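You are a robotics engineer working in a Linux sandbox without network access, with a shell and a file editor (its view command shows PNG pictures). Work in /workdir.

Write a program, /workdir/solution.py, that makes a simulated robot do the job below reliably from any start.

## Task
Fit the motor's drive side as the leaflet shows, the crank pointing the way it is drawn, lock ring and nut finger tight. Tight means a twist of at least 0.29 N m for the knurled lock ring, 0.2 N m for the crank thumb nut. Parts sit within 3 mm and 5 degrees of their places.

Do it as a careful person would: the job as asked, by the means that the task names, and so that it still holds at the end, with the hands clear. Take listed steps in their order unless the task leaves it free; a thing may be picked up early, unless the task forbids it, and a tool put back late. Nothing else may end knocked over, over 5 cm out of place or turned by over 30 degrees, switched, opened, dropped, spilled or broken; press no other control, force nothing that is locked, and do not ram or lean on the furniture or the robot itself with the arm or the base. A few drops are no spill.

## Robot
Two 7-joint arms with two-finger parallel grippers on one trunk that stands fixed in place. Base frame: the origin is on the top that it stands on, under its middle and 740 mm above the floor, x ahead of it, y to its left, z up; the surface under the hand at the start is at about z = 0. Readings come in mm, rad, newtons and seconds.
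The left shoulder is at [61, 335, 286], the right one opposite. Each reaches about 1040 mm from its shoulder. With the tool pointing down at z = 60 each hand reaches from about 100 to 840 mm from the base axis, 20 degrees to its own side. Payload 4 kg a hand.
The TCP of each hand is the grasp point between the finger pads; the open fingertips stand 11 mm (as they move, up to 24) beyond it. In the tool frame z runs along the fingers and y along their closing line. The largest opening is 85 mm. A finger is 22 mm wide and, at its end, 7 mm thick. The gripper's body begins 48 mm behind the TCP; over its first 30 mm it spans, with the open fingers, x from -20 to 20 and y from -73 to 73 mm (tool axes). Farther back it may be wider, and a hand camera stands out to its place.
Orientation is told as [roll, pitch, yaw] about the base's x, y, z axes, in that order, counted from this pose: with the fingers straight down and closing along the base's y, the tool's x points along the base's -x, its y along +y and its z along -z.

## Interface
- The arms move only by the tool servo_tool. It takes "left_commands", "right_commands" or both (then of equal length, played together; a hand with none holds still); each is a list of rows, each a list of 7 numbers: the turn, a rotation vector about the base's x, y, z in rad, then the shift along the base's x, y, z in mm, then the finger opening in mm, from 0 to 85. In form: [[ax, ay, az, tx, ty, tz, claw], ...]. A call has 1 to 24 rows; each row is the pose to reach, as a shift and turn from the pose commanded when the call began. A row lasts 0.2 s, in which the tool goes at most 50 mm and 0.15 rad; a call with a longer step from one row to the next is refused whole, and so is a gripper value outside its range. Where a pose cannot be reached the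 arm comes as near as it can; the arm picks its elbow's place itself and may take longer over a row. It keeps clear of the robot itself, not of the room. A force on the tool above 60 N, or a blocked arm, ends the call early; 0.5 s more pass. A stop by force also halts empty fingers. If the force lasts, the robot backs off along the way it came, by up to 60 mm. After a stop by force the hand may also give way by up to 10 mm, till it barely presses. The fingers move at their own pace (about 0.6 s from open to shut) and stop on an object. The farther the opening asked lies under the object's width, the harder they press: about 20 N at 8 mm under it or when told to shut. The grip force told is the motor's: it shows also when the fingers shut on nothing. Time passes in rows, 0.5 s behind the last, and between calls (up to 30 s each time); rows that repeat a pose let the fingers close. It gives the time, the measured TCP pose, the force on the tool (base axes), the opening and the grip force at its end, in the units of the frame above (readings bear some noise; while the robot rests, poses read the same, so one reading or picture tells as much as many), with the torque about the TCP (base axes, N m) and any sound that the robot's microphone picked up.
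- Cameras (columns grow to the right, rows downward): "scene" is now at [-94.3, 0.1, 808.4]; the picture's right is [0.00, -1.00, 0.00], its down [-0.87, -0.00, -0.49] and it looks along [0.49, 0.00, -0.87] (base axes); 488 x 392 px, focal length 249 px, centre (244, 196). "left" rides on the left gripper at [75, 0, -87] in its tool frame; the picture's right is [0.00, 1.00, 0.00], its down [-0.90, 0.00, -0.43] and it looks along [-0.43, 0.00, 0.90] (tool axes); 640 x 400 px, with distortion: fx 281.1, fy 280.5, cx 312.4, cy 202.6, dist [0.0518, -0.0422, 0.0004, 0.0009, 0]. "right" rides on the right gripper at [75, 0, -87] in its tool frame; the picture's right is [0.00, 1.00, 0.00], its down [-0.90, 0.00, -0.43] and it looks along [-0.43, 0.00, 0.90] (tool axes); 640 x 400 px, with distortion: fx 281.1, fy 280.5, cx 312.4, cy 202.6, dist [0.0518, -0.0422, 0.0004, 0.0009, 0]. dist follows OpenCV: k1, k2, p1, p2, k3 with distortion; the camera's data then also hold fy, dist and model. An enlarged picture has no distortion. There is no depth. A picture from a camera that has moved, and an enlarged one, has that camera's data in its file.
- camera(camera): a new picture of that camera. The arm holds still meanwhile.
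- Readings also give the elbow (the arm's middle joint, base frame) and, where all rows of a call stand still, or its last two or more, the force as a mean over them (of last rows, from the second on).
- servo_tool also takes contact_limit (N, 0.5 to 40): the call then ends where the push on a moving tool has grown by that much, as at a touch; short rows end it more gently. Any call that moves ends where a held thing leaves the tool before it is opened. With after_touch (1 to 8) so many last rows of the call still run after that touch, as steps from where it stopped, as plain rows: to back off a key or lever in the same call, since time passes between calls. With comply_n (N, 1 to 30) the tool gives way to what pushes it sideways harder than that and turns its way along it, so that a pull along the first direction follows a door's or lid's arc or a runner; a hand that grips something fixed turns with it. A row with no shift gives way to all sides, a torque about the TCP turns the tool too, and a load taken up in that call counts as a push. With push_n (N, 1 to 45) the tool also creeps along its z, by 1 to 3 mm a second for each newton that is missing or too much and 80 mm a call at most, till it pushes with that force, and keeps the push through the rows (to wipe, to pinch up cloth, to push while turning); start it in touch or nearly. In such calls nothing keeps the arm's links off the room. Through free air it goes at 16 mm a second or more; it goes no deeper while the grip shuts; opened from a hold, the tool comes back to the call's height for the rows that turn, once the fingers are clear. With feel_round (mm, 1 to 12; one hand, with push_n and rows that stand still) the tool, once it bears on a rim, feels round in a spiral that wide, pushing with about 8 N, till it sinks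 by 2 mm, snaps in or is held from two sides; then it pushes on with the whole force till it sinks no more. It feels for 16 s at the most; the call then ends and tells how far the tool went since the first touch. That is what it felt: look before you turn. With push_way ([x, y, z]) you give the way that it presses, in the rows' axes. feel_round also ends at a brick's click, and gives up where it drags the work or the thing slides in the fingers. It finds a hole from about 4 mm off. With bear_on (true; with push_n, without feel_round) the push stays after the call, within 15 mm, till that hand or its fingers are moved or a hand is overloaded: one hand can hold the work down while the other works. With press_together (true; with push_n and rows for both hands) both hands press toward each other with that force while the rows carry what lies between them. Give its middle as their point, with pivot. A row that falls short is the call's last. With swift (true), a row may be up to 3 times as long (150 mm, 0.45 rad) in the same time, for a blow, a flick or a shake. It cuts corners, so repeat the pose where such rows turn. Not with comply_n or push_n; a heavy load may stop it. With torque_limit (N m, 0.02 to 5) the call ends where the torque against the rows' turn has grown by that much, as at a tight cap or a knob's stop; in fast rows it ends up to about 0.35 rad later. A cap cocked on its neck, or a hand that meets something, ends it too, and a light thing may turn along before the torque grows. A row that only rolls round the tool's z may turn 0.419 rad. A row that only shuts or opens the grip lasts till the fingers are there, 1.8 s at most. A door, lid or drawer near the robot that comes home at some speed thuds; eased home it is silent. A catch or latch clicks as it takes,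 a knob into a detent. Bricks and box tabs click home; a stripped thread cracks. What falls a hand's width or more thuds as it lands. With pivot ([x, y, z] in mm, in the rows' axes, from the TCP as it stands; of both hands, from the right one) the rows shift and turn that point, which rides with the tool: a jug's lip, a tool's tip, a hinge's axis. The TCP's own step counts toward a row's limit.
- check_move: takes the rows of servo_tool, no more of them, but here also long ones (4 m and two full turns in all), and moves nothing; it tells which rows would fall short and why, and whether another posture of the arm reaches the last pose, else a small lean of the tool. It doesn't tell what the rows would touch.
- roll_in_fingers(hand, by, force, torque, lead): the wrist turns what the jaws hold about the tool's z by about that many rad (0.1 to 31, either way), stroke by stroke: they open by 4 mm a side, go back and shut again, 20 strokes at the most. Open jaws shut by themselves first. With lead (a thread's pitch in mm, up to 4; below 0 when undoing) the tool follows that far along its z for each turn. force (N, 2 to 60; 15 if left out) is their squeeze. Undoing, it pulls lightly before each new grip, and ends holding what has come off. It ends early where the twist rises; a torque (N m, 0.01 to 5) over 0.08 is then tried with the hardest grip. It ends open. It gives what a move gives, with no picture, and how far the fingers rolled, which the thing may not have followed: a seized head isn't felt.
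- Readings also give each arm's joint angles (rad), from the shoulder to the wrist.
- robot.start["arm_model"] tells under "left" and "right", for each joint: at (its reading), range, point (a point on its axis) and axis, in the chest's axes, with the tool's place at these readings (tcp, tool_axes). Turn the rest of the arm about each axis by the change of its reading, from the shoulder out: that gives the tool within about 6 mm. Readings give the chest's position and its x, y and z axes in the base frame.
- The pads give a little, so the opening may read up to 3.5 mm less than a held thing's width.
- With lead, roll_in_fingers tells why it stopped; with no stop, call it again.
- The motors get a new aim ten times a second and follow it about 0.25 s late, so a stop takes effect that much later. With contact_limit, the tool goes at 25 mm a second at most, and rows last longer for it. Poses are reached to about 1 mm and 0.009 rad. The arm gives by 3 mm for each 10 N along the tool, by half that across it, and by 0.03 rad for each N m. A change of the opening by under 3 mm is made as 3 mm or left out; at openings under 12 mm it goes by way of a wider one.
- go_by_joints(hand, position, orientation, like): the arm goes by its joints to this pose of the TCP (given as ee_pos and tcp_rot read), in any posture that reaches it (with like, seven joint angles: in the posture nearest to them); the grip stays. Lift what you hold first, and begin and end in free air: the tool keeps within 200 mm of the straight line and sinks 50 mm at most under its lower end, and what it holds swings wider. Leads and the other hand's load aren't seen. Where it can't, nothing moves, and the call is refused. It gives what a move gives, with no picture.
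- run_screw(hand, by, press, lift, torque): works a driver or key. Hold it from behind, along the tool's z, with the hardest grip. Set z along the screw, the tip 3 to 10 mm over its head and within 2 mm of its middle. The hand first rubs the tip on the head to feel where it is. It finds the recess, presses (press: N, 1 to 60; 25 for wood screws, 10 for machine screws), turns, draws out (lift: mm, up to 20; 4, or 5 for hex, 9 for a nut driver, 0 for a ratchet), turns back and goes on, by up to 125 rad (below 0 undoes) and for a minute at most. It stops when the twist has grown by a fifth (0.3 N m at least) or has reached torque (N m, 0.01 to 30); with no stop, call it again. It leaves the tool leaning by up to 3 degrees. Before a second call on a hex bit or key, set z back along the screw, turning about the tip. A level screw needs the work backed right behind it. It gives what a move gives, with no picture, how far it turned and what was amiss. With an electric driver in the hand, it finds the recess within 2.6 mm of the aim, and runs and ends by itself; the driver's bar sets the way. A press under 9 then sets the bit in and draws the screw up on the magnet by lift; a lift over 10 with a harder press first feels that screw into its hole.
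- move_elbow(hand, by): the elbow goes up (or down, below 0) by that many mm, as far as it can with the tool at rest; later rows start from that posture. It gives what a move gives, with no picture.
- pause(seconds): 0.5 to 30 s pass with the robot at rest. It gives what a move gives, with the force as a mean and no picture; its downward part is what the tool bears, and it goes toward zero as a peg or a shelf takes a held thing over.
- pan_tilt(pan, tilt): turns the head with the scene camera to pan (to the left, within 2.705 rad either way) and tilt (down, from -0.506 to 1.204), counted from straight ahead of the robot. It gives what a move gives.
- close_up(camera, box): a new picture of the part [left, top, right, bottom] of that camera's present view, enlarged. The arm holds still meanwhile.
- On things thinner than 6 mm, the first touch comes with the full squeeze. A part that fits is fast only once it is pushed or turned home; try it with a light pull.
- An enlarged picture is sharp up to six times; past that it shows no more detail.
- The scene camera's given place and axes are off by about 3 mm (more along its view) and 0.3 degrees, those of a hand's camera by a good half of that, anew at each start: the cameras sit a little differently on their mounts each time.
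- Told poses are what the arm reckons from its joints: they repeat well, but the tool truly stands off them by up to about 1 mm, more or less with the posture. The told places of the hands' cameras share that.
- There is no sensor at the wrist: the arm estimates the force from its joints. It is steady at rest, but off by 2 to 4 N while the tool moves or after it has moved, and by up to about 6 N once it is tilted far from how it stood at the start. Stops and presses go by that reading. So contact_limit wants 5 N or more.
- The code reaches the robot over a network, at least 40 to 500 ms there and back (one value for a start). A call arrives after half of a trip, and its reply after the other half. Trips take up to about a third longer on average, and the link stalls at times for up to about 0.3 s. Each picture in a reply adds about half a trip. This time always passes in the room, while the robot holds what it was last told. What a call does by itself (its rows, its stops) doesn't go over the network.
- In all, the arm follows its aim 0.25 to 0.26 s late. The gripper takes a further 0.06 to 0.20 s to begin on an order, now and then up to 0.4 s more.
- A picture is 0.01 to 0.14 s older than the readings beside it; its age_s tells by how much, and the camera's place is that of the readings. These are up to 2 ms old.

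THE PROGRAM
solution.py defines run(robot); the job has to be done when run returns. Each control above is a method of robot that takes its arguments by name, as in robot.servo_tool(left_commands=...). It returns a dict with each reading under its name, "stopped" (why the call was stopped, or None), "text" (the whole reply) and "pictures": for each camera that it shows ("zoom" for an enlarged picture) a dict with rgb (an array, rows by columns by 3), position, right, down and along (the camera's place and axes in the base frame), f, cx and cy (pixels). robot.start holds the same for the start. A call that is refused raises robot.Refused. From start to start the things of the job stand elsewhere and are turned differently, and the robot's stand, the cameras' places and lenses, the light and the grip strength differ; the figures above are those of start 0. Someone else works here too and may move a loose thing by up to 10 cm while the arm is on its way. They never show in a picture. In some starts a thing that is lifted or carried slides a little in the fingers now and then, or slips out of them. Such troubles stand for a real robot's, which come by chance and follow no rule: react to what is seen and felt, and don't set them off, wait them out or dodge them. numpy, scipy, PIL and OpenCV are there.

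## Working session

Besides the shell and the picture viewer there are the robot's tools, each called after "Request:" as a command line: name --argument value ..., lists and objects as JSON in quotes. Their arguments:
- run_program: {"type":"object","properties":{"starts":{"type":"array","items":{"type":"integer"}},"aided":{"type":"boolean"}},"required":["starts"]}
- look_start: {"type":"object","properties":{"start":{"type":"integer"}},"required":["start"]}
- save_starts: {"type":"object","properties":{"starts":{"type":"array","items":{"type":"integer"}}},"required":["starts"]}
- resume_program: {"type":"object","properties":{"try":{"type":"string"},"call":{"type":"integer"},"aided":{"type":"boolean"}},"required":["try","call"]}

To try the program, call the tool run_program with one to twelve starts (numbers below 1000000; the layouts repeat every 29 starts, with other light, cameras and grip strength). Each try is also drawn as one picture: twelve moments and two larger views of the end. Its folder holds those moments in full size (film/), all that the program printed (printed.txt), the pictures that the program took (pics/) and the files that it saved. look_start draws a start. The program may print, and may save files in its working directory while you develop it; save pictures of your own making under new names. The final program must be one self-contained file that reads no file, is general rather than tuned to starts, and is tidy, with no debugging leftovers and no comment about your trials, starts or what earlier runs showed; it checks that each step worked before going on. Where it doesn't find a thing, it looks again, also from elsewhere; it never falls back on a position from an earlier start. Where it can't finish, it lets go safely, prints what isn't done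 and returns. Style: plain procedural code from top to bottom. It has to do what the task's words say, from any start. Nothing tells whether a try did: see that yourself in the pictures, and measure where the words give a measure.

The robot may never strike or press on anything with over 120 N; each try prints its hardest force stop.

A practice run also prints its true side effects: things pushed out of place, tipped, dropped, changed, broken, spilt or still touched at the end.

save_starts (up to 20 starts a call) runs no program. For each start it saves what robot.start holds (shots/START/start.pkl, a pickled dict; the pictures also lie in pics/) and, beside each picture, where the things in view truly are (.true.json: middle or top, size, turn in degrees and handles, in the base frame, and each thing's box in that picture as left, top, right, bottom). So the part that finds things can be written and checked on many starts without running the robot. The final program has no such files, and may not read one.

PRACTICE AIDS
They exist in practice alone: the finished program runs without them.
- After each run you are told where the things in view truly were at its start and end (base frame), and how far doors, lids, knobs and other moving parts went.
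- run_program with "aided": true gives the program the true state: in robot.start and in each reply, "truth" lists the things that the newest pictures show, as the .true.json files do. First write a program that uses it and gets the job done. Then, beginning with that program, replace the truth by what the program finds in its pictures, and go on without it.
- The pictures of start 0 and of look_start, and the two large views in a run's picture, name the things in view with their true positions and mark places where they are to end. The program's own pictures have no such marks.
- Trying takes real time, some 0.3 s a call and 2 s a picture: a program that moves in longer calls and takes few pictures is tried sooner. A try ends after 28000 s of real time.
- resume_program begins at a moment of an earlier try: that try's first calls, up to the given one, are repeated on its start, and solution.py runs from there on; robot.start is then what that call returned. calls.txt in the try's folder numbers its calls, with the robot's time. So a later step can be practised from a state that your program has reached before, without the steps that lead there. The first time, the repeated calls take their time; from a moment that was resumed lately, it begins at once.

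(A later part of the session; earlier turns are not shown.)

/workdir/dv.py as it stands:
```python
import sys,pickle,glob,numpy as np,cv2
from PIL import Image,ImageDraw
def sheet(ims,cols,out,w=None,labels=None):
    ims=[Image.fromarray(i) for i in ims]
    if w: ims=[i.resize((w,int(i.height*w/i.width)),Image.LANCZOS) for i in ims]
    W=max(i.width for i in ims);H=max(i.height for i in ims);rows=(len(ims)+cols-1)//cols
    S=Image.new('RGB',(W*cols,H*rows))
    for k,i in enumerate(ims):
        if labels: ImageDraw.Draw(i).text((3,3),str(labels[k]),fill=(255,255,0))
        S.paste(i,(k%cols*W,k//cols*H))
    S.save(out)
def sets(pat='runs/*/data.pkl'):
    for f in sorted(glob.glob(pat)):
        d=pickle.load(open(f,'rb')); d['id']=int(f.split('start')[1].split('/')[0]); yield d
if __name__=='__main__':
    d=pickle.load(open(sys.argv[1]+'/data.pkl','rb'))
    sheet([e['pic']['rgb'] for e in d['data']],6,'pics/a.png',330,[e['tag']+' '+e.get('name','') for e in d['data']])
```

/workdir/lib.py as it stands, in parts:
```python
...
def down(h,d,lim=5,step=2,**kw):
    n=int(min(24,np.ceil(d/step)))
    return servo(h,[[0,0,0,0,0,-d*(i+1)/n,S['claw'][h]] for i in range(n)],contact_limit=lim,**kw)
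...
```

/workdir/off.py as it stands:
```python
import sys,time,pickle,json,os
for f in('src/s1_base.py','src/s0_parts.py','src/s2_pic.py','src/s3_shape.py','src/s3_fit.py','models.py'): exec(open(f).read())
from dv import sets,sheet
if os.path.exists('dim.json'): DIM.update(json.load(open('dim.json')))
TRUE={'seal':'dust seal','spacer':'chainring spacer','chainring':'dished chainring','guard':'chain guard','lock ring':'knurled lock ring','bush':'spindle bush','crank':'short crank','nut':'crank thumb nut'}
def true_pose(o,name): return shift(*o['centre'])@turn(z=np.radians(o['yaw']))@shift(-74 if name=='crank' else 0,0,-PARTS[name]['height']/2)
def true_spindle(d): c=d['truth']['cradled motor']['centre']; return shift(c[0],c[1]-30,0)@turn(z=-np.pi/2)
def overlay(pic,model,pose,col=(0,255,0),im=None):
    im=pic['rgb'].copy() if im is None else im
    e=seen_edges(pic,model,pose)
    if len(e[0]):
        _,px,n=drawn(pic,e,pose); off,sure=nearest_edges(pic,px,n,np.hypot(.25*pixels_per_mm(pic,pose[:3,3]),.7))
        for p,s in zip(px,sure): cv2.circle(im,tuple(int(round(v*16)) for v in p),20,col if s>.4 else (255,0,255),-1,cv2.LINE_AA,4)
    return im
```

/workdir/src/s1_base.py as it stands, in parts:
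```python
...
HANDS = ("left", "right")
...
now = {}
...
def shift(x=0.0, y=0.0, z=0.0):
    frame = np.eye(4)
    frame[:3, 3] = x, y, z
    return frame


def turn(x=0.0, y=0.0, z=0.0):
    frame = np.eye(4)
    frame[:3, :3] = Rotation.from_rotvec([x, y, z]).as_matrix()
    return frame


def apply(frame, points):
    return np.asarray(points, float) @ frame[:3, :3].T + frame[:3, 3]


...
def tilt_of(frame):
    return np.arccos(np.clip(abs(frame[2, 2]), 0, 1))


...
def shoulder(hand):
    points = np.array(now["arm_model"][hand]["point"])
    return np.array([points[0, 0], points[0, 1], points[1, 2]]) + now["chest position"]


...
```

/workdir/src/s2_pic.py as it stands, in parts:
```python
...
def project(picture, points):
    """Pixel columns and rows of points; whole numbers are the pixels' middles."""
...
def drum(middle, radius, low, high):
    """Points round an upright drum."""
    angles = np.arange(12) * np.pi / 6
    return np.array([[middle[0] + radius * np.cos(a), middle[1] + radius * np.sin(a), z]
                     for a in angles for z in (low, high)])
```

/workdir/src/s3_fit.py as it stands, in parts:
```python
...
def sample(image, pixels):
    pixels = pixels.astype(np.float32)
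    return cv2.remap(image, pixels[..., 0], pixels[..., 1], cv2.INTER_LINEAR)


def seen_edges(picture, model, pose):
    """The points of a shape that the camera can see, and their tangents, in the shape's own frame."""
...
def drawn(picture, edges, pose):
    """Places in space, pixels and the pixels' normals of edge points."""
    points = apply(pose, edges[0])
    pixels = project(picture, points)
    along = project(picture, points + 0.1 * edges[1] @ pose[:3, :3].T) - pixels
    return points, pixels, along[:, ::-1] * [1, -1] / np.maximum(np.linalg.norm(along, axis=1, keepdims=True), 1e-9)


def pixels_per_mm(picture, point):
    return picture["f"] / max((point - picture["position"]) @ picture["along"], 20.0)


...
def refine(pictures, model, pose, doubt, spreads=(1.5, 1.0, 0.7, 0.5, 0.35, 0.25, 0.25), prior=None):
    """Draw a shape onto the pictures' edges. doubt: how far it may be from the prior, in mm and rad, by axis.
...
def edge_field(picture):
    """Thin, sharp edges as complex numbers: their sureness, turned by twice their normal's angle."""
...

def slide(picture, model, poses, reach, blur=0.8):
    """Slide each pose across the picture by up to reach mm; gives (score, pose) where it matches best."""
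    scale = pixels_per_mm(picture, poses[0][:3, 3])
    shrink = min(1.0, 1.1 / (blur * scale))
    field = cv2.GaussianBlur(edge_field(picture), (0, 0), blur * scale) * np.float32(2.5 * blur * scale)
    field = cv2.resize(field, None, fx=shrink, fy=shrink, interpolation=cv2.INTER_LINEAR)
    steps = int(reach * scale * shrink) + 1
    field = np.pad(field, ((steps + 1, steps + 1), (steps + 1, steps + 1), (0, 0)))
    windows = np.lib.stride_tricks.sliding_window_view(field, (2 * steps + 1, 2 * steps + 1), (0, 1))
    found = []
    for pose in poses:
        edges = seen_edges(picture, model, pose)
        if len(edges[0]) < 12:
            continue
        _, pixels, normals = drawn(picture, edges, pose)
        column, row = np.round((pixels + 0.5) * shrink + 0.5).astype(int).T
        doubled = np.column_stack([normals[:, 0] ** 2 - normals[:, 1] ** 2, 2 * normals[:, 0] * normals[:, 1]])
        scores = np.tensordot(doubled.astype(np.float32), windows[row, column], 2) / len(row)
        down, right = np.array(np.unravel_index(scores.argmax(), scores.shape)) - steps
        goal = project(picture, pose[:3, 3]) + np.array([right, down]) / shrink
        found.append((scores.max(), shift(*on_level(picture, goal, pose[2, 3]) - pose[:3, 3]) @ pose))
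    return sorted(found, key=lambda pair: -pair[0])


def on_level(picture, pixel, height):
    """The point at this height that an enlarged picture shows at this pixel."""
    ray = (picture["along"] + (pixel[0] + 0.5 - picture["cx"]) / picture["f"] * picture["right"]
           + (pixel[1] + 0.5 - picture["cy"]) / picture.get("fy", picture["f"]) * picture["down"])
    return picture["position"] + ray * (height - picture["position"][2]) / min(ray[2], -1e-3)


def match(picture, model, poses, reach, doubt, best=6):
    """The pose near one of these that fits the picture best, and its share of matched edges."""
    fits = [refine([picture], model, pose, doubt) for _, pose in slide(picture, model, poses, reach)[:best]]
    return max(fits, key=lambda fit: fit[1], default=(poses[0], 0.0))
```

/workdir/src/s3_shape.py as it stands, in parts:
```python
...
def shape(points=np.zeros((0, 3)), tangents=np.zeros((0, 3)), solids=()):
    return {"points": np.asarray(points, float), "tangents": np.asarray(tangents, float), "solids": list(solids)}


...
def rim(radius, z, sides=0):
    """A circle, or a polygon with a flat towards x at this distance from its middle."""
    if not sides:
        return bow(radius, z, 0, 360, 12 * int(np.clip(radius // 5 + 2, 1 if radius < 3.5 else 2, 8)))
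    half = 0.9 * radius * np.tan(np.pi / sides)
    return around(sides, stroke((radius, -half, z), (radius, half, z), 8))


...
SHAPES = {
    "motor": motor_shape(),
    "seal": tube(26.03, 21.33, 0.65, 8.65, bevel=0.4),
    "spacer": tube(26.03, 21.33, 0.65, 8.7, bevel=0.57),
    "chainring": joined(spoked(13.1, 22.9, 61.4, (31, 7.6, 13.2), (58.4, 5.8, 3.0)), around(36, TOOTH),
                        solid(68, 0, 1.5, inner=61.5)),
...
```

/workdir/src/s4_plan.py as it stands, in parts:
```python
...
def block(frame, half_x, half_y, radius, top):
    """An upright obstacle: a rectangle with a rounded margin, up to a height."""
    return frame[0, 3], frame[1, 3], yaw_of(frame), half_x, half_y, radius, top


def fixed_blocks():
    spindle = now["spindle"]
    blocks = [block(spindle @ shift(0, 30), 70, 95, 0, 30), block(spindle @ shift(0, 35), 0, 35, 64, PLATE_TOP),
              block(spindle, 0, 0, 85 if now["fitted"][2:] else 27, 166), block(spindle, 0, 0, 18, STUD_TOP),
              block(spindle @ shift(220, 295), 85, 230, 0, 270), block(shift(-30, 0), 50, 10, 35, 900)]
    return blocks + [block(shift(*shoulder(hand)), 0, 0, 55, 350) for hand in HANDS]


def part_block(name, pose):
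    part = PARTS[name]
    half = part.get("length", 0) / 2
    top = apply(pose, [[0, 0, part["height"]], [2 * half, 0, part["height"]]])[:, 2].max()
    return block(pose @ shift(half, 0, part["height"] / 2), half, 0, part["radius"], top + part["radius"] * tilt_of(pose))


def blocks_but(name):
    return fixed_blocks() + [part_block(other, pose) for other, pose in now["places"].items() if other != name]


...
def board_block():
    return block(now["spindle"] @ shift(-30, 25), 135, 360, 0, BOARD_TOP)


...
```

View /workdir/pics/a.png

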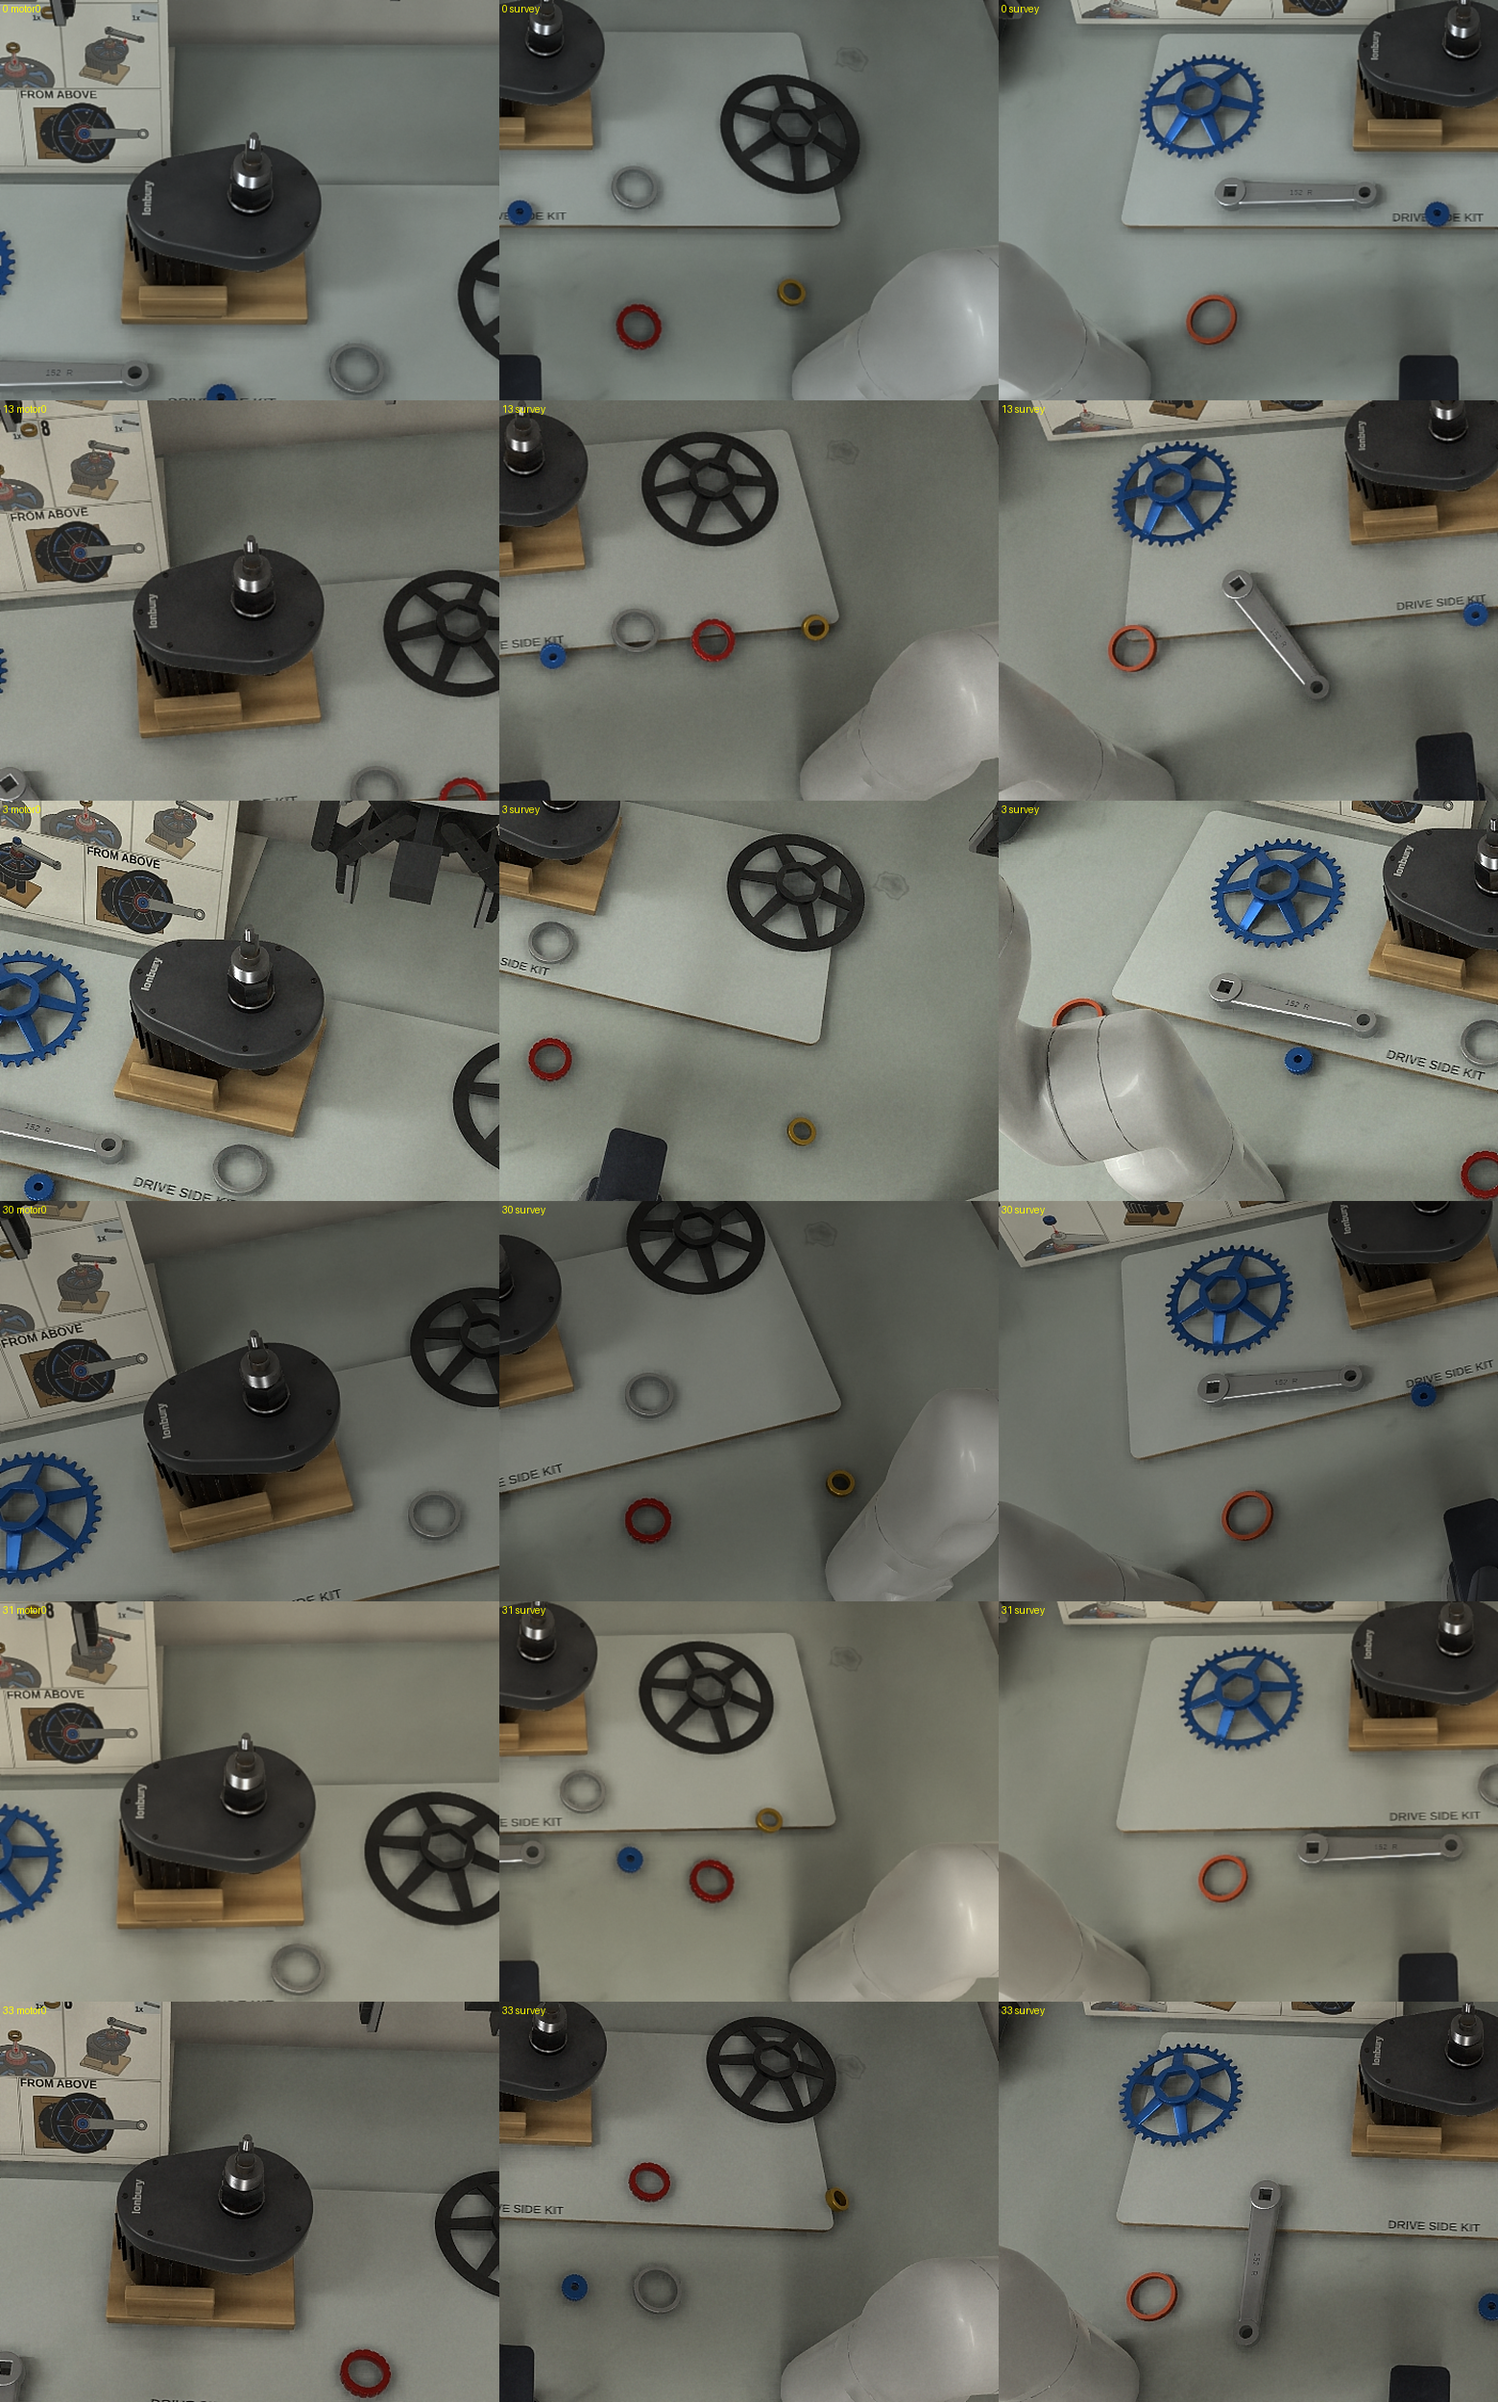

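```bash
cd /workdir && python3 - <<'E'
import re
s=open('src/s3_fit.py').read()
a=s.index('def slide('); b=s.index('def on_level(')
new='''def slide(picture, model, poses, reach, blur=0.8, heed=1.0):
    """Slide each pose across the picture by up to reach mm; gives (score, pose) where it matches best."""
    scale = pixels_per_mm(picture, poses[0][:3, 3])
    shrink = min(1.0, 1.1 / (blur * scale))
    field = cv2.GaussianBlur(edge_field(picture) * np.float32(heed), (0, 0), blur * scale) * np.float32(2.5 * blur * scale)
    field = cv2.resize(field, None, fx=shrink, fy=shrink, interpolation=cv2.INTER_LINEAR)
    steps = int(reach * scale * shrink) + 1
    field = np.pad(field, ((steps + 1, steps + 1), (steps + 1, steps + 1), (0, 0)))
    found = []
    for pose in poses:
        edges = seen_edges(picture, model, pose)
        if len(edges[0]) < 12:
            continue
        _, pixels, normals = drawn(picture, edges, pose)
        column, row = np.round((pixels + 0.5) * shrink + 0.5).astype(int).T
        stencil = np.zeros((np.ptp(row) + 1, np.ptp(column) + 1, 2), np.float32)
        np.add.at(stencil, (row - row.min(), column - column.min()),
                  np.column_stack([normals[:, 0] ** 2 - normals[:, 1] ** 2, 2 * normals[:, 0] * normals[:, 1]]))
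        window = field[row.min():row.max() + 2 * steps + 1, column.min():column.max() + 2 * steps + 1]
        _, score, _, place = cv2.minMaxLoc(cv2.matchTemplate(window, stencil, cv2.TM_CCORR))
        goal = project(picture, pose[:3, 3]) + (np.array(place) - steps) / shrink
        found.append((score / max(len(row), 0.3 * len(model["points"])),
                      shift(*on_level(picture, goal, pose[2, 3]) - pose[:3, 3]) @ pose))
    return sorted(found, key=lambda pair: -pair[0])


'''
s=s[:a]+new+s[b:]
open('src/s3_fit.py','w').write(s)

s=open('src/s4_plan.py').read()
a=s.index('def fixed_blocks('); b=s.index('def part_block(')
s=s[:a]+'''def motor_blocks():
    spindle = now["spindle"]
    return [block(spindle @ shift(-30), 95, 70, 0, 30), block(spindle @ shift(-35), 35, 0, 64, PLATE_TOP),
            block(spindle, 0, 0, 85 if "chainring" in now["fitted"] else 27, 166), block(spindle, 0, 0, 18, STUD_TOP)]


def room_blocks():
    """The leaflet, the wall, the head's post and the arms' feet."""
    return ([block(now["spindle"] @ shift(-295, 220), 230, 85, 0, 270), block(now["spindle"] @ shift(690), 100, 900, 0, 2000),
             block(shift(-30), 50, 10, 35, 900)] + [block(shift(*shoulder(hand)), 0, 0, 55, 350) for hand in HANDS])


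'''+s[b:]
s=s.replace('return fixed_blocks() + [part_block(other, pose) for other, pose in now["places"].items() if other != name]',
 'others = [part_block(other, pose) for other, pose in now["places"].items() if other != name]\n    return motor_blocks() + room_blocks() + others')
s=s.replace('block(now["spindle"] @ shift(-30, 25), 135, 360, 0, BOARD_TOP)','block(now["spindle"] @ shift(-25, -30), 360, 135, 0, BOARD_TOP)')
open('src/s4_plan.py','w').write(s)
E
cat > src/s0_parts.py <<'E'
BOARD_TOP, PLATE_TOP, HEX_TOP, THREAD_TOP, SHAFT_TOP, SQUARE_TOP, STUD_TOP = 9.0, 127.0, 163.0, 177.0, 187.0, 202.4, 216.0
WALL_GRIP, LOOK_BACK = 22.3, 120.0
SPOKED = ("chainring", "guard")
PARTS = {
    "seal": {"radius": 26.0, "height": 9.0, "face": 23.7, "tint": (0.67, -0.32), "tilt": 0.4,
             "width": 7.2, "opening": 19.0, "tips": 0.8, "grip top": 9.0},
    "spacer": {"radius": 26.0, "height": 9.0, "face": 23.7, "tint": (0.0, 0.0), "tilt": 0.4,
               "width": 52.0, "opening": 64.0, "tips": 0.8, "grip top": 9.0},
    "chainring": {"radius": 75.0, "height": 23.0, "face": 24.5, "tint": (-0.74, 0.62), "tilt": 0.0,
                  "width": 55.9, "opening": 64.0, "tips": 14.5, "grip top": 23.0},
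    "guard": {"radius": 82.0, "height": 22.0, "face": 24.5, "tint": (0.0, 0.0), "tilt": 0.0,
              "width": 55.9, "opening": 64.0, "tips": 14.5, "grip top": 22.0},
    "lock ring": {"radius": 23.5, "height": 11.0, "face": 19.5, "tint": (1.45, -0.11), "tilt": 0.4,
                  "width": 46.4, "opening": 59.0, "tips": 1.5, "grip top": 11.0},
    "bush": {"radius": 14.0, "height": 9.0, "face": 11.7, "tint": (0.27, -0.95), "tilt": 0.6,
             "width": 28.0, "opening": 41.0, "tips": 0.8, "grip top": 9.0},
    "crank": {"radius": 17.5, "length": 152.0, "height": 18.0, "face": 13.0, "tint": (0.0, 0.0), "tilt": 0.0,
              "width": 25.5, "opening": 40.0, "tips": 1.0, "grip top": 16.0},
    "nut": {"radius": 13.5, "height": 14.0, "face": 9.0, "tint": (-0.74, 0.62), "tilt": 0.8,
            "width": 27.0, "opening": 40.0, "tips": 2.0, "grip top": 14.0},
}
E
cat > src/s5_find.py <<'E'


# ---------------------------------------------------------------- finding things

def tints(picture):
    """Red and blue against green, as logarithms, with the camera's cast taken out."""
    if "tints" not in picture:
        logs = np.log(cv2.GaussianBlur(picture["rgb"].astype(np.float32), (0, 0), 0.8) + 4)
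        ratios = logs[..., [0, 2]] - logs[..., 1:2]
        picture["tints"] = ratios - np.median(ratios, (0, 1))
    return picture["tints"]


def has_tint(name, ratios):
    return np.linalg.norm(ratios - PARTS[name]["tint"], axis=-1) < 0.22 + 0.25 * np.linalg.norm(PARTS[name]["tint"])


def right_colour(picture, name, pose):
    """Whether a part's top face has its colour at this pose."""
    face = apply(pose, rim(PARTS[name]["face"], PARTS[name]["height"] - 0.3)["points"])
    return has_tint(name, sample(tints(picture), project(picture, face)[None])[0]).mean() > 0.3


def from_above(picture, height):
    """The picture redrawn as if its camera looked straight down."""
    size = np.array(picture["rgb"].shape[1::-1])
    middle, eye = on_level(picture, size / 2, height), picture["position"]
    corners = np.array([on_level(picture, size * corner, height) for corner in ((0, 0), (0, 1), (1, 0), (1, 1))])
    scale = pixels_per_mm(picture, middle)
    low, high = np.maximum(corners.min(0), middle - 400 / scale), np.minimum(corners.max(0), middle + 400 / scale)
    x, y = np.meshgrid(np.arange(high[0], low[0], -1 / scale), np.arange(high[1], low[1], -1 / scale), indexing="ij")
    pixels = project(picture, np.dstack([x, y, np.full_like(x, height)])).astype(np.float32)
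    return {"rgb": cv2.remap(picture["rgb"], pixels, None, cv2.INTER_LINEAR, borderMode=cv2.BORDER_REFLECT),
            "within": ((pixels > 2) & (pixels < size - 3)).all(2), "source": picture, "low": low, "high": high,
            "position": eye, "right": np.array([0, -1.0, 0]), "down": np.array([-1.0, 0, 0]), "along": np.array([0, 0, -1.0]),
            "f": scale * (eye[2] - height), "cx": (high[1] - eye[1]) * scale + 0.5, "cy": (high[0] - eye[0]) * scale + 0.5}


def uncovered(view, blocks):
    """The pixels of a view that show none of these obstacles."""
    free = view["within"].astype(np.uint8)
    for x, y, yaw, half_x, half_y, radius, top in blocks:
        corners = apply(shift(x, y) @ turn(z=yaw), [(a * half_x, b * half_y, 0) for a in (-1, 1) for b in (-1, 1)])
        outline = np.vstack([drum(corner, radius + 2, 0, min(top, 0.6 * view["position"][2])) for corner in corners])
        cv2.fillConvexPoly(free, cv2.convexHull(project(view, outline).astype(np.int32)), 0)
    return free


def middle_of(name):
    return np.array([PARTS[name].get("length", 0) / 2, 0, PARTS[name]["height"] / 2])


def postures(name):
    """The turns in which a part may lie."""
    if name in SPOKED or name == "crank":
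        return [turn(z=yaw) for yaw in np.radians(np.arange(0, 60 if name in SPOKED else 360, 3))]
    return [np.eye(4)] + [turn(tilt * np.cos(way), tilt * np.sin(way)) for way in np.arange(8) * np.pi / 4
                          for tilt in PARTS[name]["tilt"] * np.array([0.5, 1.0])]


def sweep(view, model, poses, heed, blur):
    """Slide poses, given about the origin, over all of a view from above."""
    counts = np.ceil((view["high"] - view["low"])[:2] / (0.3 * view["position"][2])).astype(int)
    cell = (view["high"] - view["low"])[:2] / counts
    found = []
    for index in np.ndindex(*counts):
        x, y = view["low"][:2] + cell * (np.array(index) + 0.5)
        (left, top), (right, bottom) = np.maximum(project(view, [[x + cell[0] / 2, y + cell[1] / 2, poses[0][2, 3]],
                                                                 [x - cell[0] / 2, y - cell[1] / 2, poses[0][2, 3]]]), 0).astype(int)
        if heed[top:bottom, left:right].any():
            found += slide(view, model, [shift(x, y) @ pose for pose in poses], cell.max() / 2, blur, heed[..., None])[:4]
    return sorted(found, key=lambda pair: -pair[0])


def search(name, views):
    """The likeliest pose of a part in these views from above, and how well it fits."""
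    poses = [shift(z=(BOARD_TOP + PARTS[name]["height"]) / 2) @ posture @ shift(*-middle_of(name)) for posture in postures(name)]
    best = None, 0.0
    for view in views:
        coloured = cv2.morphologyEx(has_tint(name, tints(view)).astype(np.uint8), cv2.MORPH_OPEN, np.ones((2, 2)))
        heed = cv2.dilate(coloured & uncovered(view, blocks_but(name) + now["false finds"].get(name, [])), np.ones((7, 7)))
        for _, pose in sweep(view, SHAPES[name], poses, heed, 1.3 if PARTS[name]["tilt"] else 1.8)[:6]:
            pose, share = refine([view["source"]], SHAPES[name], pose, [6, 6, 4, 0.1, 0.1, 0.1], (2.5, 2, 1.5, 1, 0.7, 0.5))
            if share > best[1] and right_colour(view["source"], name, pose):
                best = pose, share
    return best
E
sed -i "s#'src/s3_fit.py','models.py'#'src/s3_fit.py','src/s4_plan.py','src/s5_find.py'#; /dim.json/d" off.py
cat > q.py <<'E'
exec(open('off.py').read())
for d in sets():
    now.update(d['start'],spindle=true_spindle(d),fitted=[],places={}); now['false finds']={}
    E=[e for e in d['data'] if e['tag']=='survey']
    t0=time.time(); views=[from_above(e['pic'],9.) for e in E]; out=[]
    for n in ('chainring','guard','seal','lock ring','nut','bush','crank','spacer'):
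        t1=time.time(); P,s=search(n,views)
        T=E[0].get('truth',d['truth']).get(TRUE[n]) or d['truth'].get(TRUE[n])
        if P is None: out.append(f'{n}: NONE'); continue
        if s>.2: now['places'][n]=P
        err=np.linalg.norm((apply(P,middle_of(n))-T['centre'])[:2]) if T else -1
        out.append(f"{n[:5]} {s:.2f} e{err:.0f}{'!!' if err>8 else ''} t{np.degrees(tilt_of(P)):.0f}/{T['tilt'] if T else 0:.0f} {time.time()-t1:.1f}s")
    print(d['id'],' | '.join(out),f'{time.time()-t0:.1f}s',flush=True)
E
python3 q.py
```

```text
0 chain 0.76 e3 t0/0 0.6s | guard 0.74 e5 t0/0 1.6s | seal 0.79 e4 t1/0 0.2s | lock  0.76 e3 t23/0 0.1s | nut: NONE | bush 0.70 e4 t4/0 0.1s | crank 0.66 e5 t4/0 7.6s | space 0.55 e3 t6/0 1.3s 11.4s
13 chain 0.73 e4 t0/0 0.4s | guard 0.74 e2 t0/0 1.5s | seal 0.79 e67!! t12/0 0.5s | lock  0.76 e3 t22/17 0.2s | nut: NONE | bush 0.66 e2 t33/37 0.1s | crank 0.59 e3 t6/6 7.6s | space 0.50 e4 t10/0 1.3s 11.6s
3 chain 0.67 e6 t0/0 0.6s | guard 0.73 e5 t0/0 1.9s | seal: NONE | lock  0.74 e2 t11/0 0.2s | nut 0.66 e5 t7/0 0.3s | bush 0.72 e3 t6/0 0.2s | crank 0.64 e3 t3/0 8.2s | space 0.61 e5 t27/0 1.2s 12.7s
30 chain 0.73 e5 t0/0 0.4s | guard 0.74 e5 t1/0 1.6s | seal 0.84 e2 t1/0 0.2s | lock  0.73 e3 t13/0 0.1s | nut 0.20 e231!! t19/50 0.1s | bush 0.80 e2 t3/0 0.1s | crank 0.68 e5 t5/0 7.3s | space 0.58 e4 t4/0 1.3s 11.1s
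31 chain 0.77 e6 t0/0 0.4s | guard 0.77 e4 t0/0 1.5s | seal 0.82 e4 t1/0 0.2s | lock  0.66 e3 t12/0 0.2s | nut 0.75 e5 t22/0 0.1s | bush 0.61 e4 t4/0 0.1s | crank 0.37 e153!! t4/0 7.4s | space 0.47 e5 t26/0 1.2s 11.2s
33 chain 0.72 e4 t0/0 0.4s | guard 0.70 e2 t1/1 1.6s | seal 0.84 e4 t1/0 0.2s | lock  0.64 e2 t4/0 0.1s | nut: NONE | bush 0.55 e2 t26/26 0.1s | crank 0.55 e4 t7/4 7.6s | space 0.55 e3 t9/0 1.2s 11.3s
34 chain 0.72 e8 t1/0 0.3s | guard 0.76 e9!! t1/0 1.7s | seal 0.79 e9!! t1/0 0.1s | lock ring: NONE | nut: NONE | bush 0.72 e10!! t26/28 0.1s | crank 0.65 e10!! t4/0 7.4s | space 0.53 e9!! t26/0 1.2s 10.8s
35 chain 0.71 e4 t0/0 0.3s | guard 0.70 e3 t1/0 1.6s | seal 0.80 e5 t15/15 0.4s | lock  0.63 e1 t2/0 0.2s | nut: NONE | bush 0.56 e5 t36/31 0.1s | crank 0.61 e3 t4/0 7.1s | space 0.74 e1 t23/15 1.2s 10.9s
36 chain 0.74 e7 t0/0 0.5s | guard 0.73 e6 t1/0 1.7s | seal 0.74 e12!! t1/0 0.3s | lock  0.64 e7 t21/0 0.2s | nut: NONE | bush 0.69 e7 t3/0 0.1s | crank 0.53 e8 t5/4 7.0s | space 0.46 e7 t25/0 1.3s 11.1s
37 chain 0.73 e5 t0/0 0.3s | guard 0.71 e5 t0/0 1.6s | seal 0.69 e4 t15/15 0.2s | lock  0.76 e6 t21/13 0.1s | nut: NONE | bush 0.70 e3 t5/0 0.1s | crank 0.59 e4 t5/0 7.2s | space 0.42 e449!! t17/0 1.2s 10.8s
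38 chain 0.71 e4 t0/0 0.3s | guard 0.77 e1 t0/0 1.6s | seal 0.82 e4 t0/0 0.1s | lock  0.66 e3 t20/0 0.1s | nut: NONE | bush 0.69 e3 t20/0 0.1s | crank 0.56 e2 t2/0 7.5s | space 0.21 e348!! t29/11 1.2s 11.0s
39 chain 0.76 e3 t0/0 0.6s | guard 0.76 e3 t0/0 1.8s | seal 0.82 e0 t18/19 0.5s | lock  0.59 e5 t10/0 0.2s | nut: NONE | bush 0.65 e3 t2/0 0.1s | crank 0.48 e2 t5/4 8.0s | space 0.53 e2 t4/0 1.1s 12.4s
40 chain 0.74 e4 t0/0 0.5s | guard 0.65 e6 t0/0 1.7s | seal 0.68 e3 t13/13 0.2s | lock  0.69 e7 t19/13 0.2s | nut 0.71 e5 t21/0 0.2s | bush 0.66 e5 t33/0 0.2s | crank 0.45 e4 t10/3 7.2s | space 0.42 e203!! t28/0 1.3s 11.3s
41 chain 0.71 e5 t0/0 0.3s | guard 0.78 e4 t0/0 2.0s | seal 0.84 e5 t1/0 0.2s | lock ring: NONE | nut: NONE | bush 0.76 e2 t2/0 0.1s | crank 0.70 e4 t3/0 8.2s | space 0.24 e329!! t21/0 1.3s 12.2s
43 chain 0.75 e7 t0/0 0.4s | guard 0.74 e7 t0/0 1.9s | seal 0.71 e6 t0/0 0.2s | lock  0.57 e8 t11/0 0.1s | nut 0.75 e7 t25/0 0.1s | bush 0.62 e7 t5/0 0.1s | crank 0.54 e5 t3/0 7.4s | space 0.40 e214!! t27/0 1.2s 11.4s
```

```bash
cd /workdir && sed -i 's/0, min(top, 0.6 \* view\["position"\]\[2\]))/0, top if top < 0.6 * view["position"][2] else 0)/' src/s5_find.py && cat > q.py <<'E'
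exec(open('off.py').read())
ims=[];lab=[]
for d in sets():
    now.update(d['start'],spindle=true_spindle(d),fitted=[],places={}); now['false finds']={}
    E=[e for e in d['data'] if e['tag']=='survey']
    t0=time.time(); views=[from_above(e['pic'],9.) for e in E]; out=[]
    for n in ('chainring','guard','seal','lock ring','nut','bush','crank','spacer'):
        T=E[0].get('truth',d['truth']).get(TRUE[n]) or d['truth'].get(TRUE[n])
        if n in('chainring','guard') or n=='crank' and d['id']!=31: now['places'][n]=true_pose(T,n); continue
        t1=time.time(); P,s=search(n,views)
        if P is None: out.append(f'{n}: NONE'); continue
        if s>.2: now['places'][n]=P
        err=np.linalg.norm((apply(P,middle_of(n))-T['centre'])[:2]) if T else -1
        out.append(f"{n[:5]} {s:.2f} e{err:.0f}{'!!' if err>12 else ''} t{np.degrees(tilt_of(P)):.0f}/{T['tilt'] if T else 0:.0f}")
        if n=='spacer' or err>12:
            for c in ([P[:3,3]]+([T['centre']] if err>12 else [])):
                e=min(E,key=lambda e:np.abs(project(e['pic'],c)-[244,196]).max()); u,v=project(e['pic'],c)
                im=cv2.getRectSubPix(e['pic']['rgb'],(80,80),(u,v)); im=cv2.resize(im,None,fx=3,fy=3,interpolation=cv2.INTER_CUBIC)
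                for p in project(e['pic'],apply(P,seen_edges(e['pic'],SHAPES[n],P)[0])): cv2.circle(im,tuple(int(x) for x in (p-[u,v]+40)*3),1,(0,255,0),-1)
                ims.append(im); lab.append(f"{d['id']} {n} {s:.2f}")
    print(d['id'],' | '.join(out),f'{time.time()-t0:.1f}s',flush=True)
sheet(ims,6,'pics/a.png',None,lab)
E
python3 q.py
```

```text
0 seal 0.79 e4 t1/0 | lock  0.76 e3 t23/0 | nut 0.80 e3 t22/0 | bush 0.70 e4 t4/0 | space 0.55 e3 t6/0 2.1s
13 seal 0.79 e67!! t12/0 | lock  0.76 e3 t22/17 | nut 0.76 e3 t23/45 | bush 0.66 e2 t33/37 | space 0.50 e4 t10/0 2.6s
3 seal: NONE | lock  0.74 e2 t11/0 | nut 0.66 e5 t7/0 | bush 0.72 e3 t6/0 | space 0.61 e5 t27/0 2.3s
30 seal 0.84 e2 t1/0 | lock  0.73 e3 t13/0 | nut 0.75 e1 t21/50 | bush 0.80 e2 t3/0 | space 0.58 e4 t4/0 2.1s
31 seal 0.82 e4 t1/0 | lock  0.66 e3 t12/0 | nut 0.75 e5 t22/0 | bush 0.61 e4 t4/0 | crank 0.63 e2 t5/0 | space 0.47 e5 t26/0 10.0s
33 seal 0.84 e4 t1/0 | lock  0.64 e2 t4/0 | nut 0.76 e4 t21/0 | bush 0.55 e2 t26/26 | space 0.55 e3 t9/0 2.1s
34 seal 0.79 e9 t1/0 | lock  0.80 e8 t18/0 | nut 0.85 e11 t20/39 | bush 0.72 e10 t26/28 | space 0.53 e9 t26/0 2.3s
35 seal 0.80 e5 t15/15 | lock  0.63 e1 t2/0 | nut 0.75 e7 t23/50 | bush 0.56 e5 t36/31 | space 0.76 e1 t22/15 2.4s
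36 seal 0.74 e12!! t1/0 | lock  0.64 e7 t21/0 | nut 0.77 e7 t20/0 | bush 0.69 e7 t3/0 | space 0.48 e6 t4/0 2.4s
37 seal 0.69 e4 t15/15 | lock  0.77 e6 t21/13 | nut 0.64 e1 t22/0 | bush 0.70 e3 t5/0 | space 0.51 e3 t8/0 2.7s
38 seal 0.82 e4 t0/0 | lock  0.71 e3 t13/0 | nut 0.75 e2 t19/0 | bush 0.69 e3 t20/0 | space 0.74 e3 t13/11 2.0s
39 seal 0.82 e0 t18/19 | lock  0.59 e5 t10/0 | nut 0.75 e4 t26/0 | bush 0.65 e3 t2/0 | space 0.53 e2 t4/0 2.2s
40 seal 0.68 e3 t13/13 | lock  0.69 e7 t19/13 | nut 0.71 e5 t21/0 | bush 0.66 e5 t33/0 | space 0.42 e5 t9/0 2.0s
41 seal 0.84 e5 t1/0 | lock  0.70 e6 t13/0 | nut 0.81 e3 t15/0 | bush 0.76 e2 t2/0 | space 0.77 e4 t12/0 2.1s
43 seal 0.71 e6 t0/0 | lock  0.57 e8 t11/0 | nut 0.75 e7 t25/0 | bush 0.62 e7 t5/0 | space 0.48 e7 t11/0 1.9s
```

View /workdir/pics/a.png

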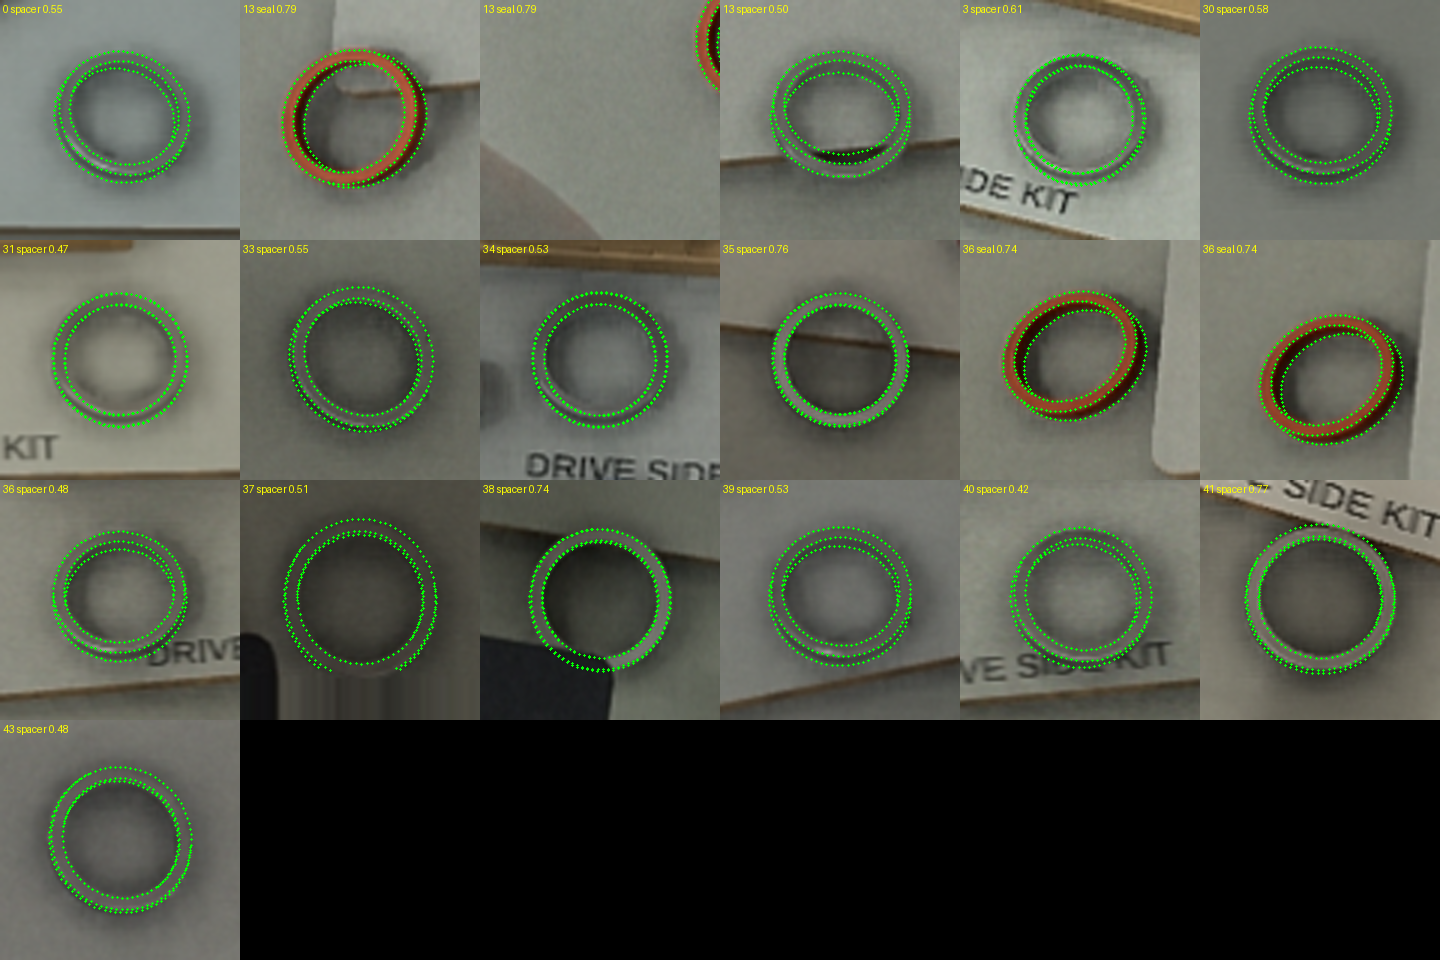

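```bash
cd /workdir && cat > q.py <<'E'
exec(open('off.py').read())
rng=np.random.default_rng(0)
ims=[];lab=[]
for d in sets():
    now.update(d['start'],spindle=true_spindle(d),fitted=[],places={}); now['false finds']={}
    out=[]
    for n in ('seal','spacer','lock ring','nut','bush'):
      for e in d['data']:
        if e.get('name')!=n: continue
        T=e.get('truth',d['truth']).get(TRUE[n]); c=np.array(T['centre'])+rng.normal(0,2,3)
        if np.abs(project(e['pic'],c)-[320,200]).max()>150: continue
        t1=time.time()
        poses=[shift(*c)@p@shift(*-middle_of(n)) for p in postures(n)]
        sl=slide(e['pic'],SHAPES[n],poses,10)
        fits=[refine([e['pic']],SHAPES[n],p,[5,5,5,.15,.15,.15]) for _,p in sl[:6]]
        P,s=max(fits,key=lambda f:f[1])
        flat=match(e['pic'],SHAPES[n],poses[:1],10,[5,5,5,.02,.02,.02])
        t=np.degrees(tilt_of(P)); bad=abs(t-T['tilt'])>4
        out.append(f"{n[:4]} {s:.2f}/{flat[1]:.2f} t{t:.0f}/{T['tilt']:.0f}{'!!' if bad else ''}")
        if bad: ims.append(overlay(e['pic'],SHAPES[n],P)); lab.append(f"{d['id']} {n} {e['tag']} {s:.2f} t{t:.0f}/{T['tilt']}")
    print(d['id'],' | '.join(out),f'{time.time()-t1:.1f}s',flush=True)
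if ims: sheet(ims[:16],4,'pics/a.png',400,lab)
E
python3 q.py
```

```text
0 seal 0.84/0.84 t0/0 | seal 0.75/0.75 t0/0 | spac 0.65/0.65 t1/0 | spac 0.67/0.67 t0/0 | lock 0.57/0.55 t1/0 | lock 0.63/0.62 t0/0 | nut 0.57/0.57 t20/0!! | nut 0.61/0.61 t0/0 | bush 0.76/0.75 t1/0 | bush 0.68/0.68 t2/0 0.1s
13 spac 0.63/0.63 t1/0 | spac 0.66/0.67 t1/0 | lock 0.65/0.34 t17/17 | lock 0.69/0.28 t17/17 | nut 0.58/0.30 t46/45 | nut 0.58/0.29 t45/45 | bush 0.71/0.43 t36/37 | bush 0.67/0.37 t37/37 0.1s
3 seal 0.83/0.82 t1/0 | seal 0.73/0.73 t0/0 | spac 0.70/0.69 t1/0 | spac 0.79/0.79 t0/0 | lock 0.64/0.65 t1/0 | lock 0.69/0.70 t1/0 | nut 0.62/0.62 t1/0 | nut 0.68/0.66 t0/0 | bush 0.84/0.81 t8/0!! | bush 0.83/0.83 t1/0 0.1s
30 seal 0.80/0.80 t1/0 | seal 0.67/0.66 t0/0 | spac 0.74/0.74 t1/0 | spac 0.82/0.82 t0/0 | lock 0.59/0.59 t0/0 | lock 0.62/0.63 t0/0 | nut 0.48/0.29 t51/50 | nut 0.30/0.32 t25/50!! | bush 0.62/0.62 t2/0 | bush 0.64/0.66 t1/0 0.1s
31 seal 0.84/0.84 t0/0 | seal 0.76/0.76 t1/0 | spac 0.67/0.67 t1/0 | spac 0.75/0.75 t0/0 | lock 0.60/0.60 t1/0 | lock 0.66/0.66 t0/0 | nut 0.56/0.53 t21/0!! | nut 0.53/0.53 t0/0 | bush 0.83/0.81 t7/0!! | bush 0.80/0.80 t1/0 0.1s
33 seal 0.76/0.76 t0/0 | seal 0.73/0.73 t1/0 | spac 0.82/0.82 t1/0 | spac 0.89/0.89 t0/0 | lock 0.60/0.60 t1/0 | lock 0.64/0.66 t1/0 | nut 0.62/0.59 t21/0!! | nut 0.69/0.70 t0/0 | bush 0.79/0.39 t28/26 | bush 0.76/0.39 t28/26 0.1s
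34 seal 0.81/0.82 t0/0 | seal 0.73/0.73 t1/0 | spac 0.58/0.58 t0/0 | spac 0.70/0.70 t0/0 | lock 0.54/0.54 t1/0 | lock 0.61/0.60 t0/0 | nut 0.60/0.30 t40/39 | nut 0.64/0.33 t39/39 | bush 0.74/0.40 t28/28 | bush 0.68/0.30 t29/28 0.1s
35 seal 0.79/0.28 t15/15 | seal 0.48/0.23 t19/15 | spac 0.81/0.45 t15/15 | spac 0.87/0.39 t15/15 | lock 0.63/0.64 t0/0 | lock 0.68/0.68 t0/0 | nut 0.60/0.33 t50/50 | nut 0.58/0.32 t51/50 | bush 0.80/0.44 t30/31 | bush 0.80/0.43 t31/31 0.1s
36 seal 0.83/0.83 t1/0 | seal 0.67/0.67 t1/0 | spac 0.50/0.50 t0/0 | spac 0.60/0.61 t0/0 | lock 0.56/0.56 t1/0 | lock 0.67/0.66 t0/0 | nut 0.67/0.54 t21/0!! | nut 0.57/0.60 t1/0 | bush 0.71/0.71 t2/0 | bush 0.66/0.65 t2/0 0.1s
37 seal 0.87/0.34 t15/15 | seal 0.78/0.35 t15/15 | spac 0.82/0.82 t1/0 | spac 0.87/0.87 t0/0 | lock 0.66/0.42 t13/13 | lock 0.70/0.44 t14/13 | nut 0.59/0.59 t1/0 | nut 0.65/0.65 t1/0 | bush 0.70/0.70 t2/0 | bush 0.75/0.78 t1/0 0.1s
38 seal 0.82/0.85 t0/0 | seal 0.75/0.76 t0/0 | spac 0.81/0.41 t11/11 | spac 0.77/0.44 t11/11 | lock 0.59/0.59 t0/0 | lock 0.63/0.64 t0/0 | nut 0.58/0.49 t22/0!! | nut 0.54/0.55 t6/0!! | bush 0.79/0.80 t1/0 | bush 0.82/0.82 t1/0 0.1s
39 spac 0.87/0.86 t0/0 | spac 0.89/0.89 t0/0 | lock 0.60/0.59 t2/0 | lock 0.63/0.62 t0/0 | nut 0.62/0.55 t20/0!! | nut 0.55/0.56 t1/0 | bush 0.76/0.75 t0/0 | bush 0.76/0.75 t0/0 0.2s
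40 seal 0.85/0.34 t13/13 | seal 0.75/0.34 t13/13 | spac 0.61/0.62 t0/0 | spac 0.72/0.72 t0/0 | lock 0.67/0.40 t13/13 | nut 0.61/0.60 t1/0 | nut 0.63/0.65 t1/0 | bush 0.80/0.80 t1/0 | bush 0.80/0.79 t2/0 0.1s
41 seal 0.79/0.80 t1/0 | seal 0.74/0.75 t0/0 | spac 0.82/0.82 t0/0 | spac 0.86/0.86 t0/0 | lock 0.56/0.55 t4/0!! | nut 0.55/0.56 t1/0 | nut 0.60/0.61 t0/0 | bush 0.75/0.75 t0/0 | bush 0.74/0.74 t1/0 0.1s
43 spac 0.85/0.85 t0/0 | spac 0.90/0.90 t0/0 | lock 0.65/0.66 t1/0 | lock 0.68/0.68 t0/0 | nut 0.59/0.58 t1/0 | nut 0.59/0.55 t0/0 | bush 0.81/0.81 t7/0!! | bush 0.75/0.75 t1/0 0.1s
```

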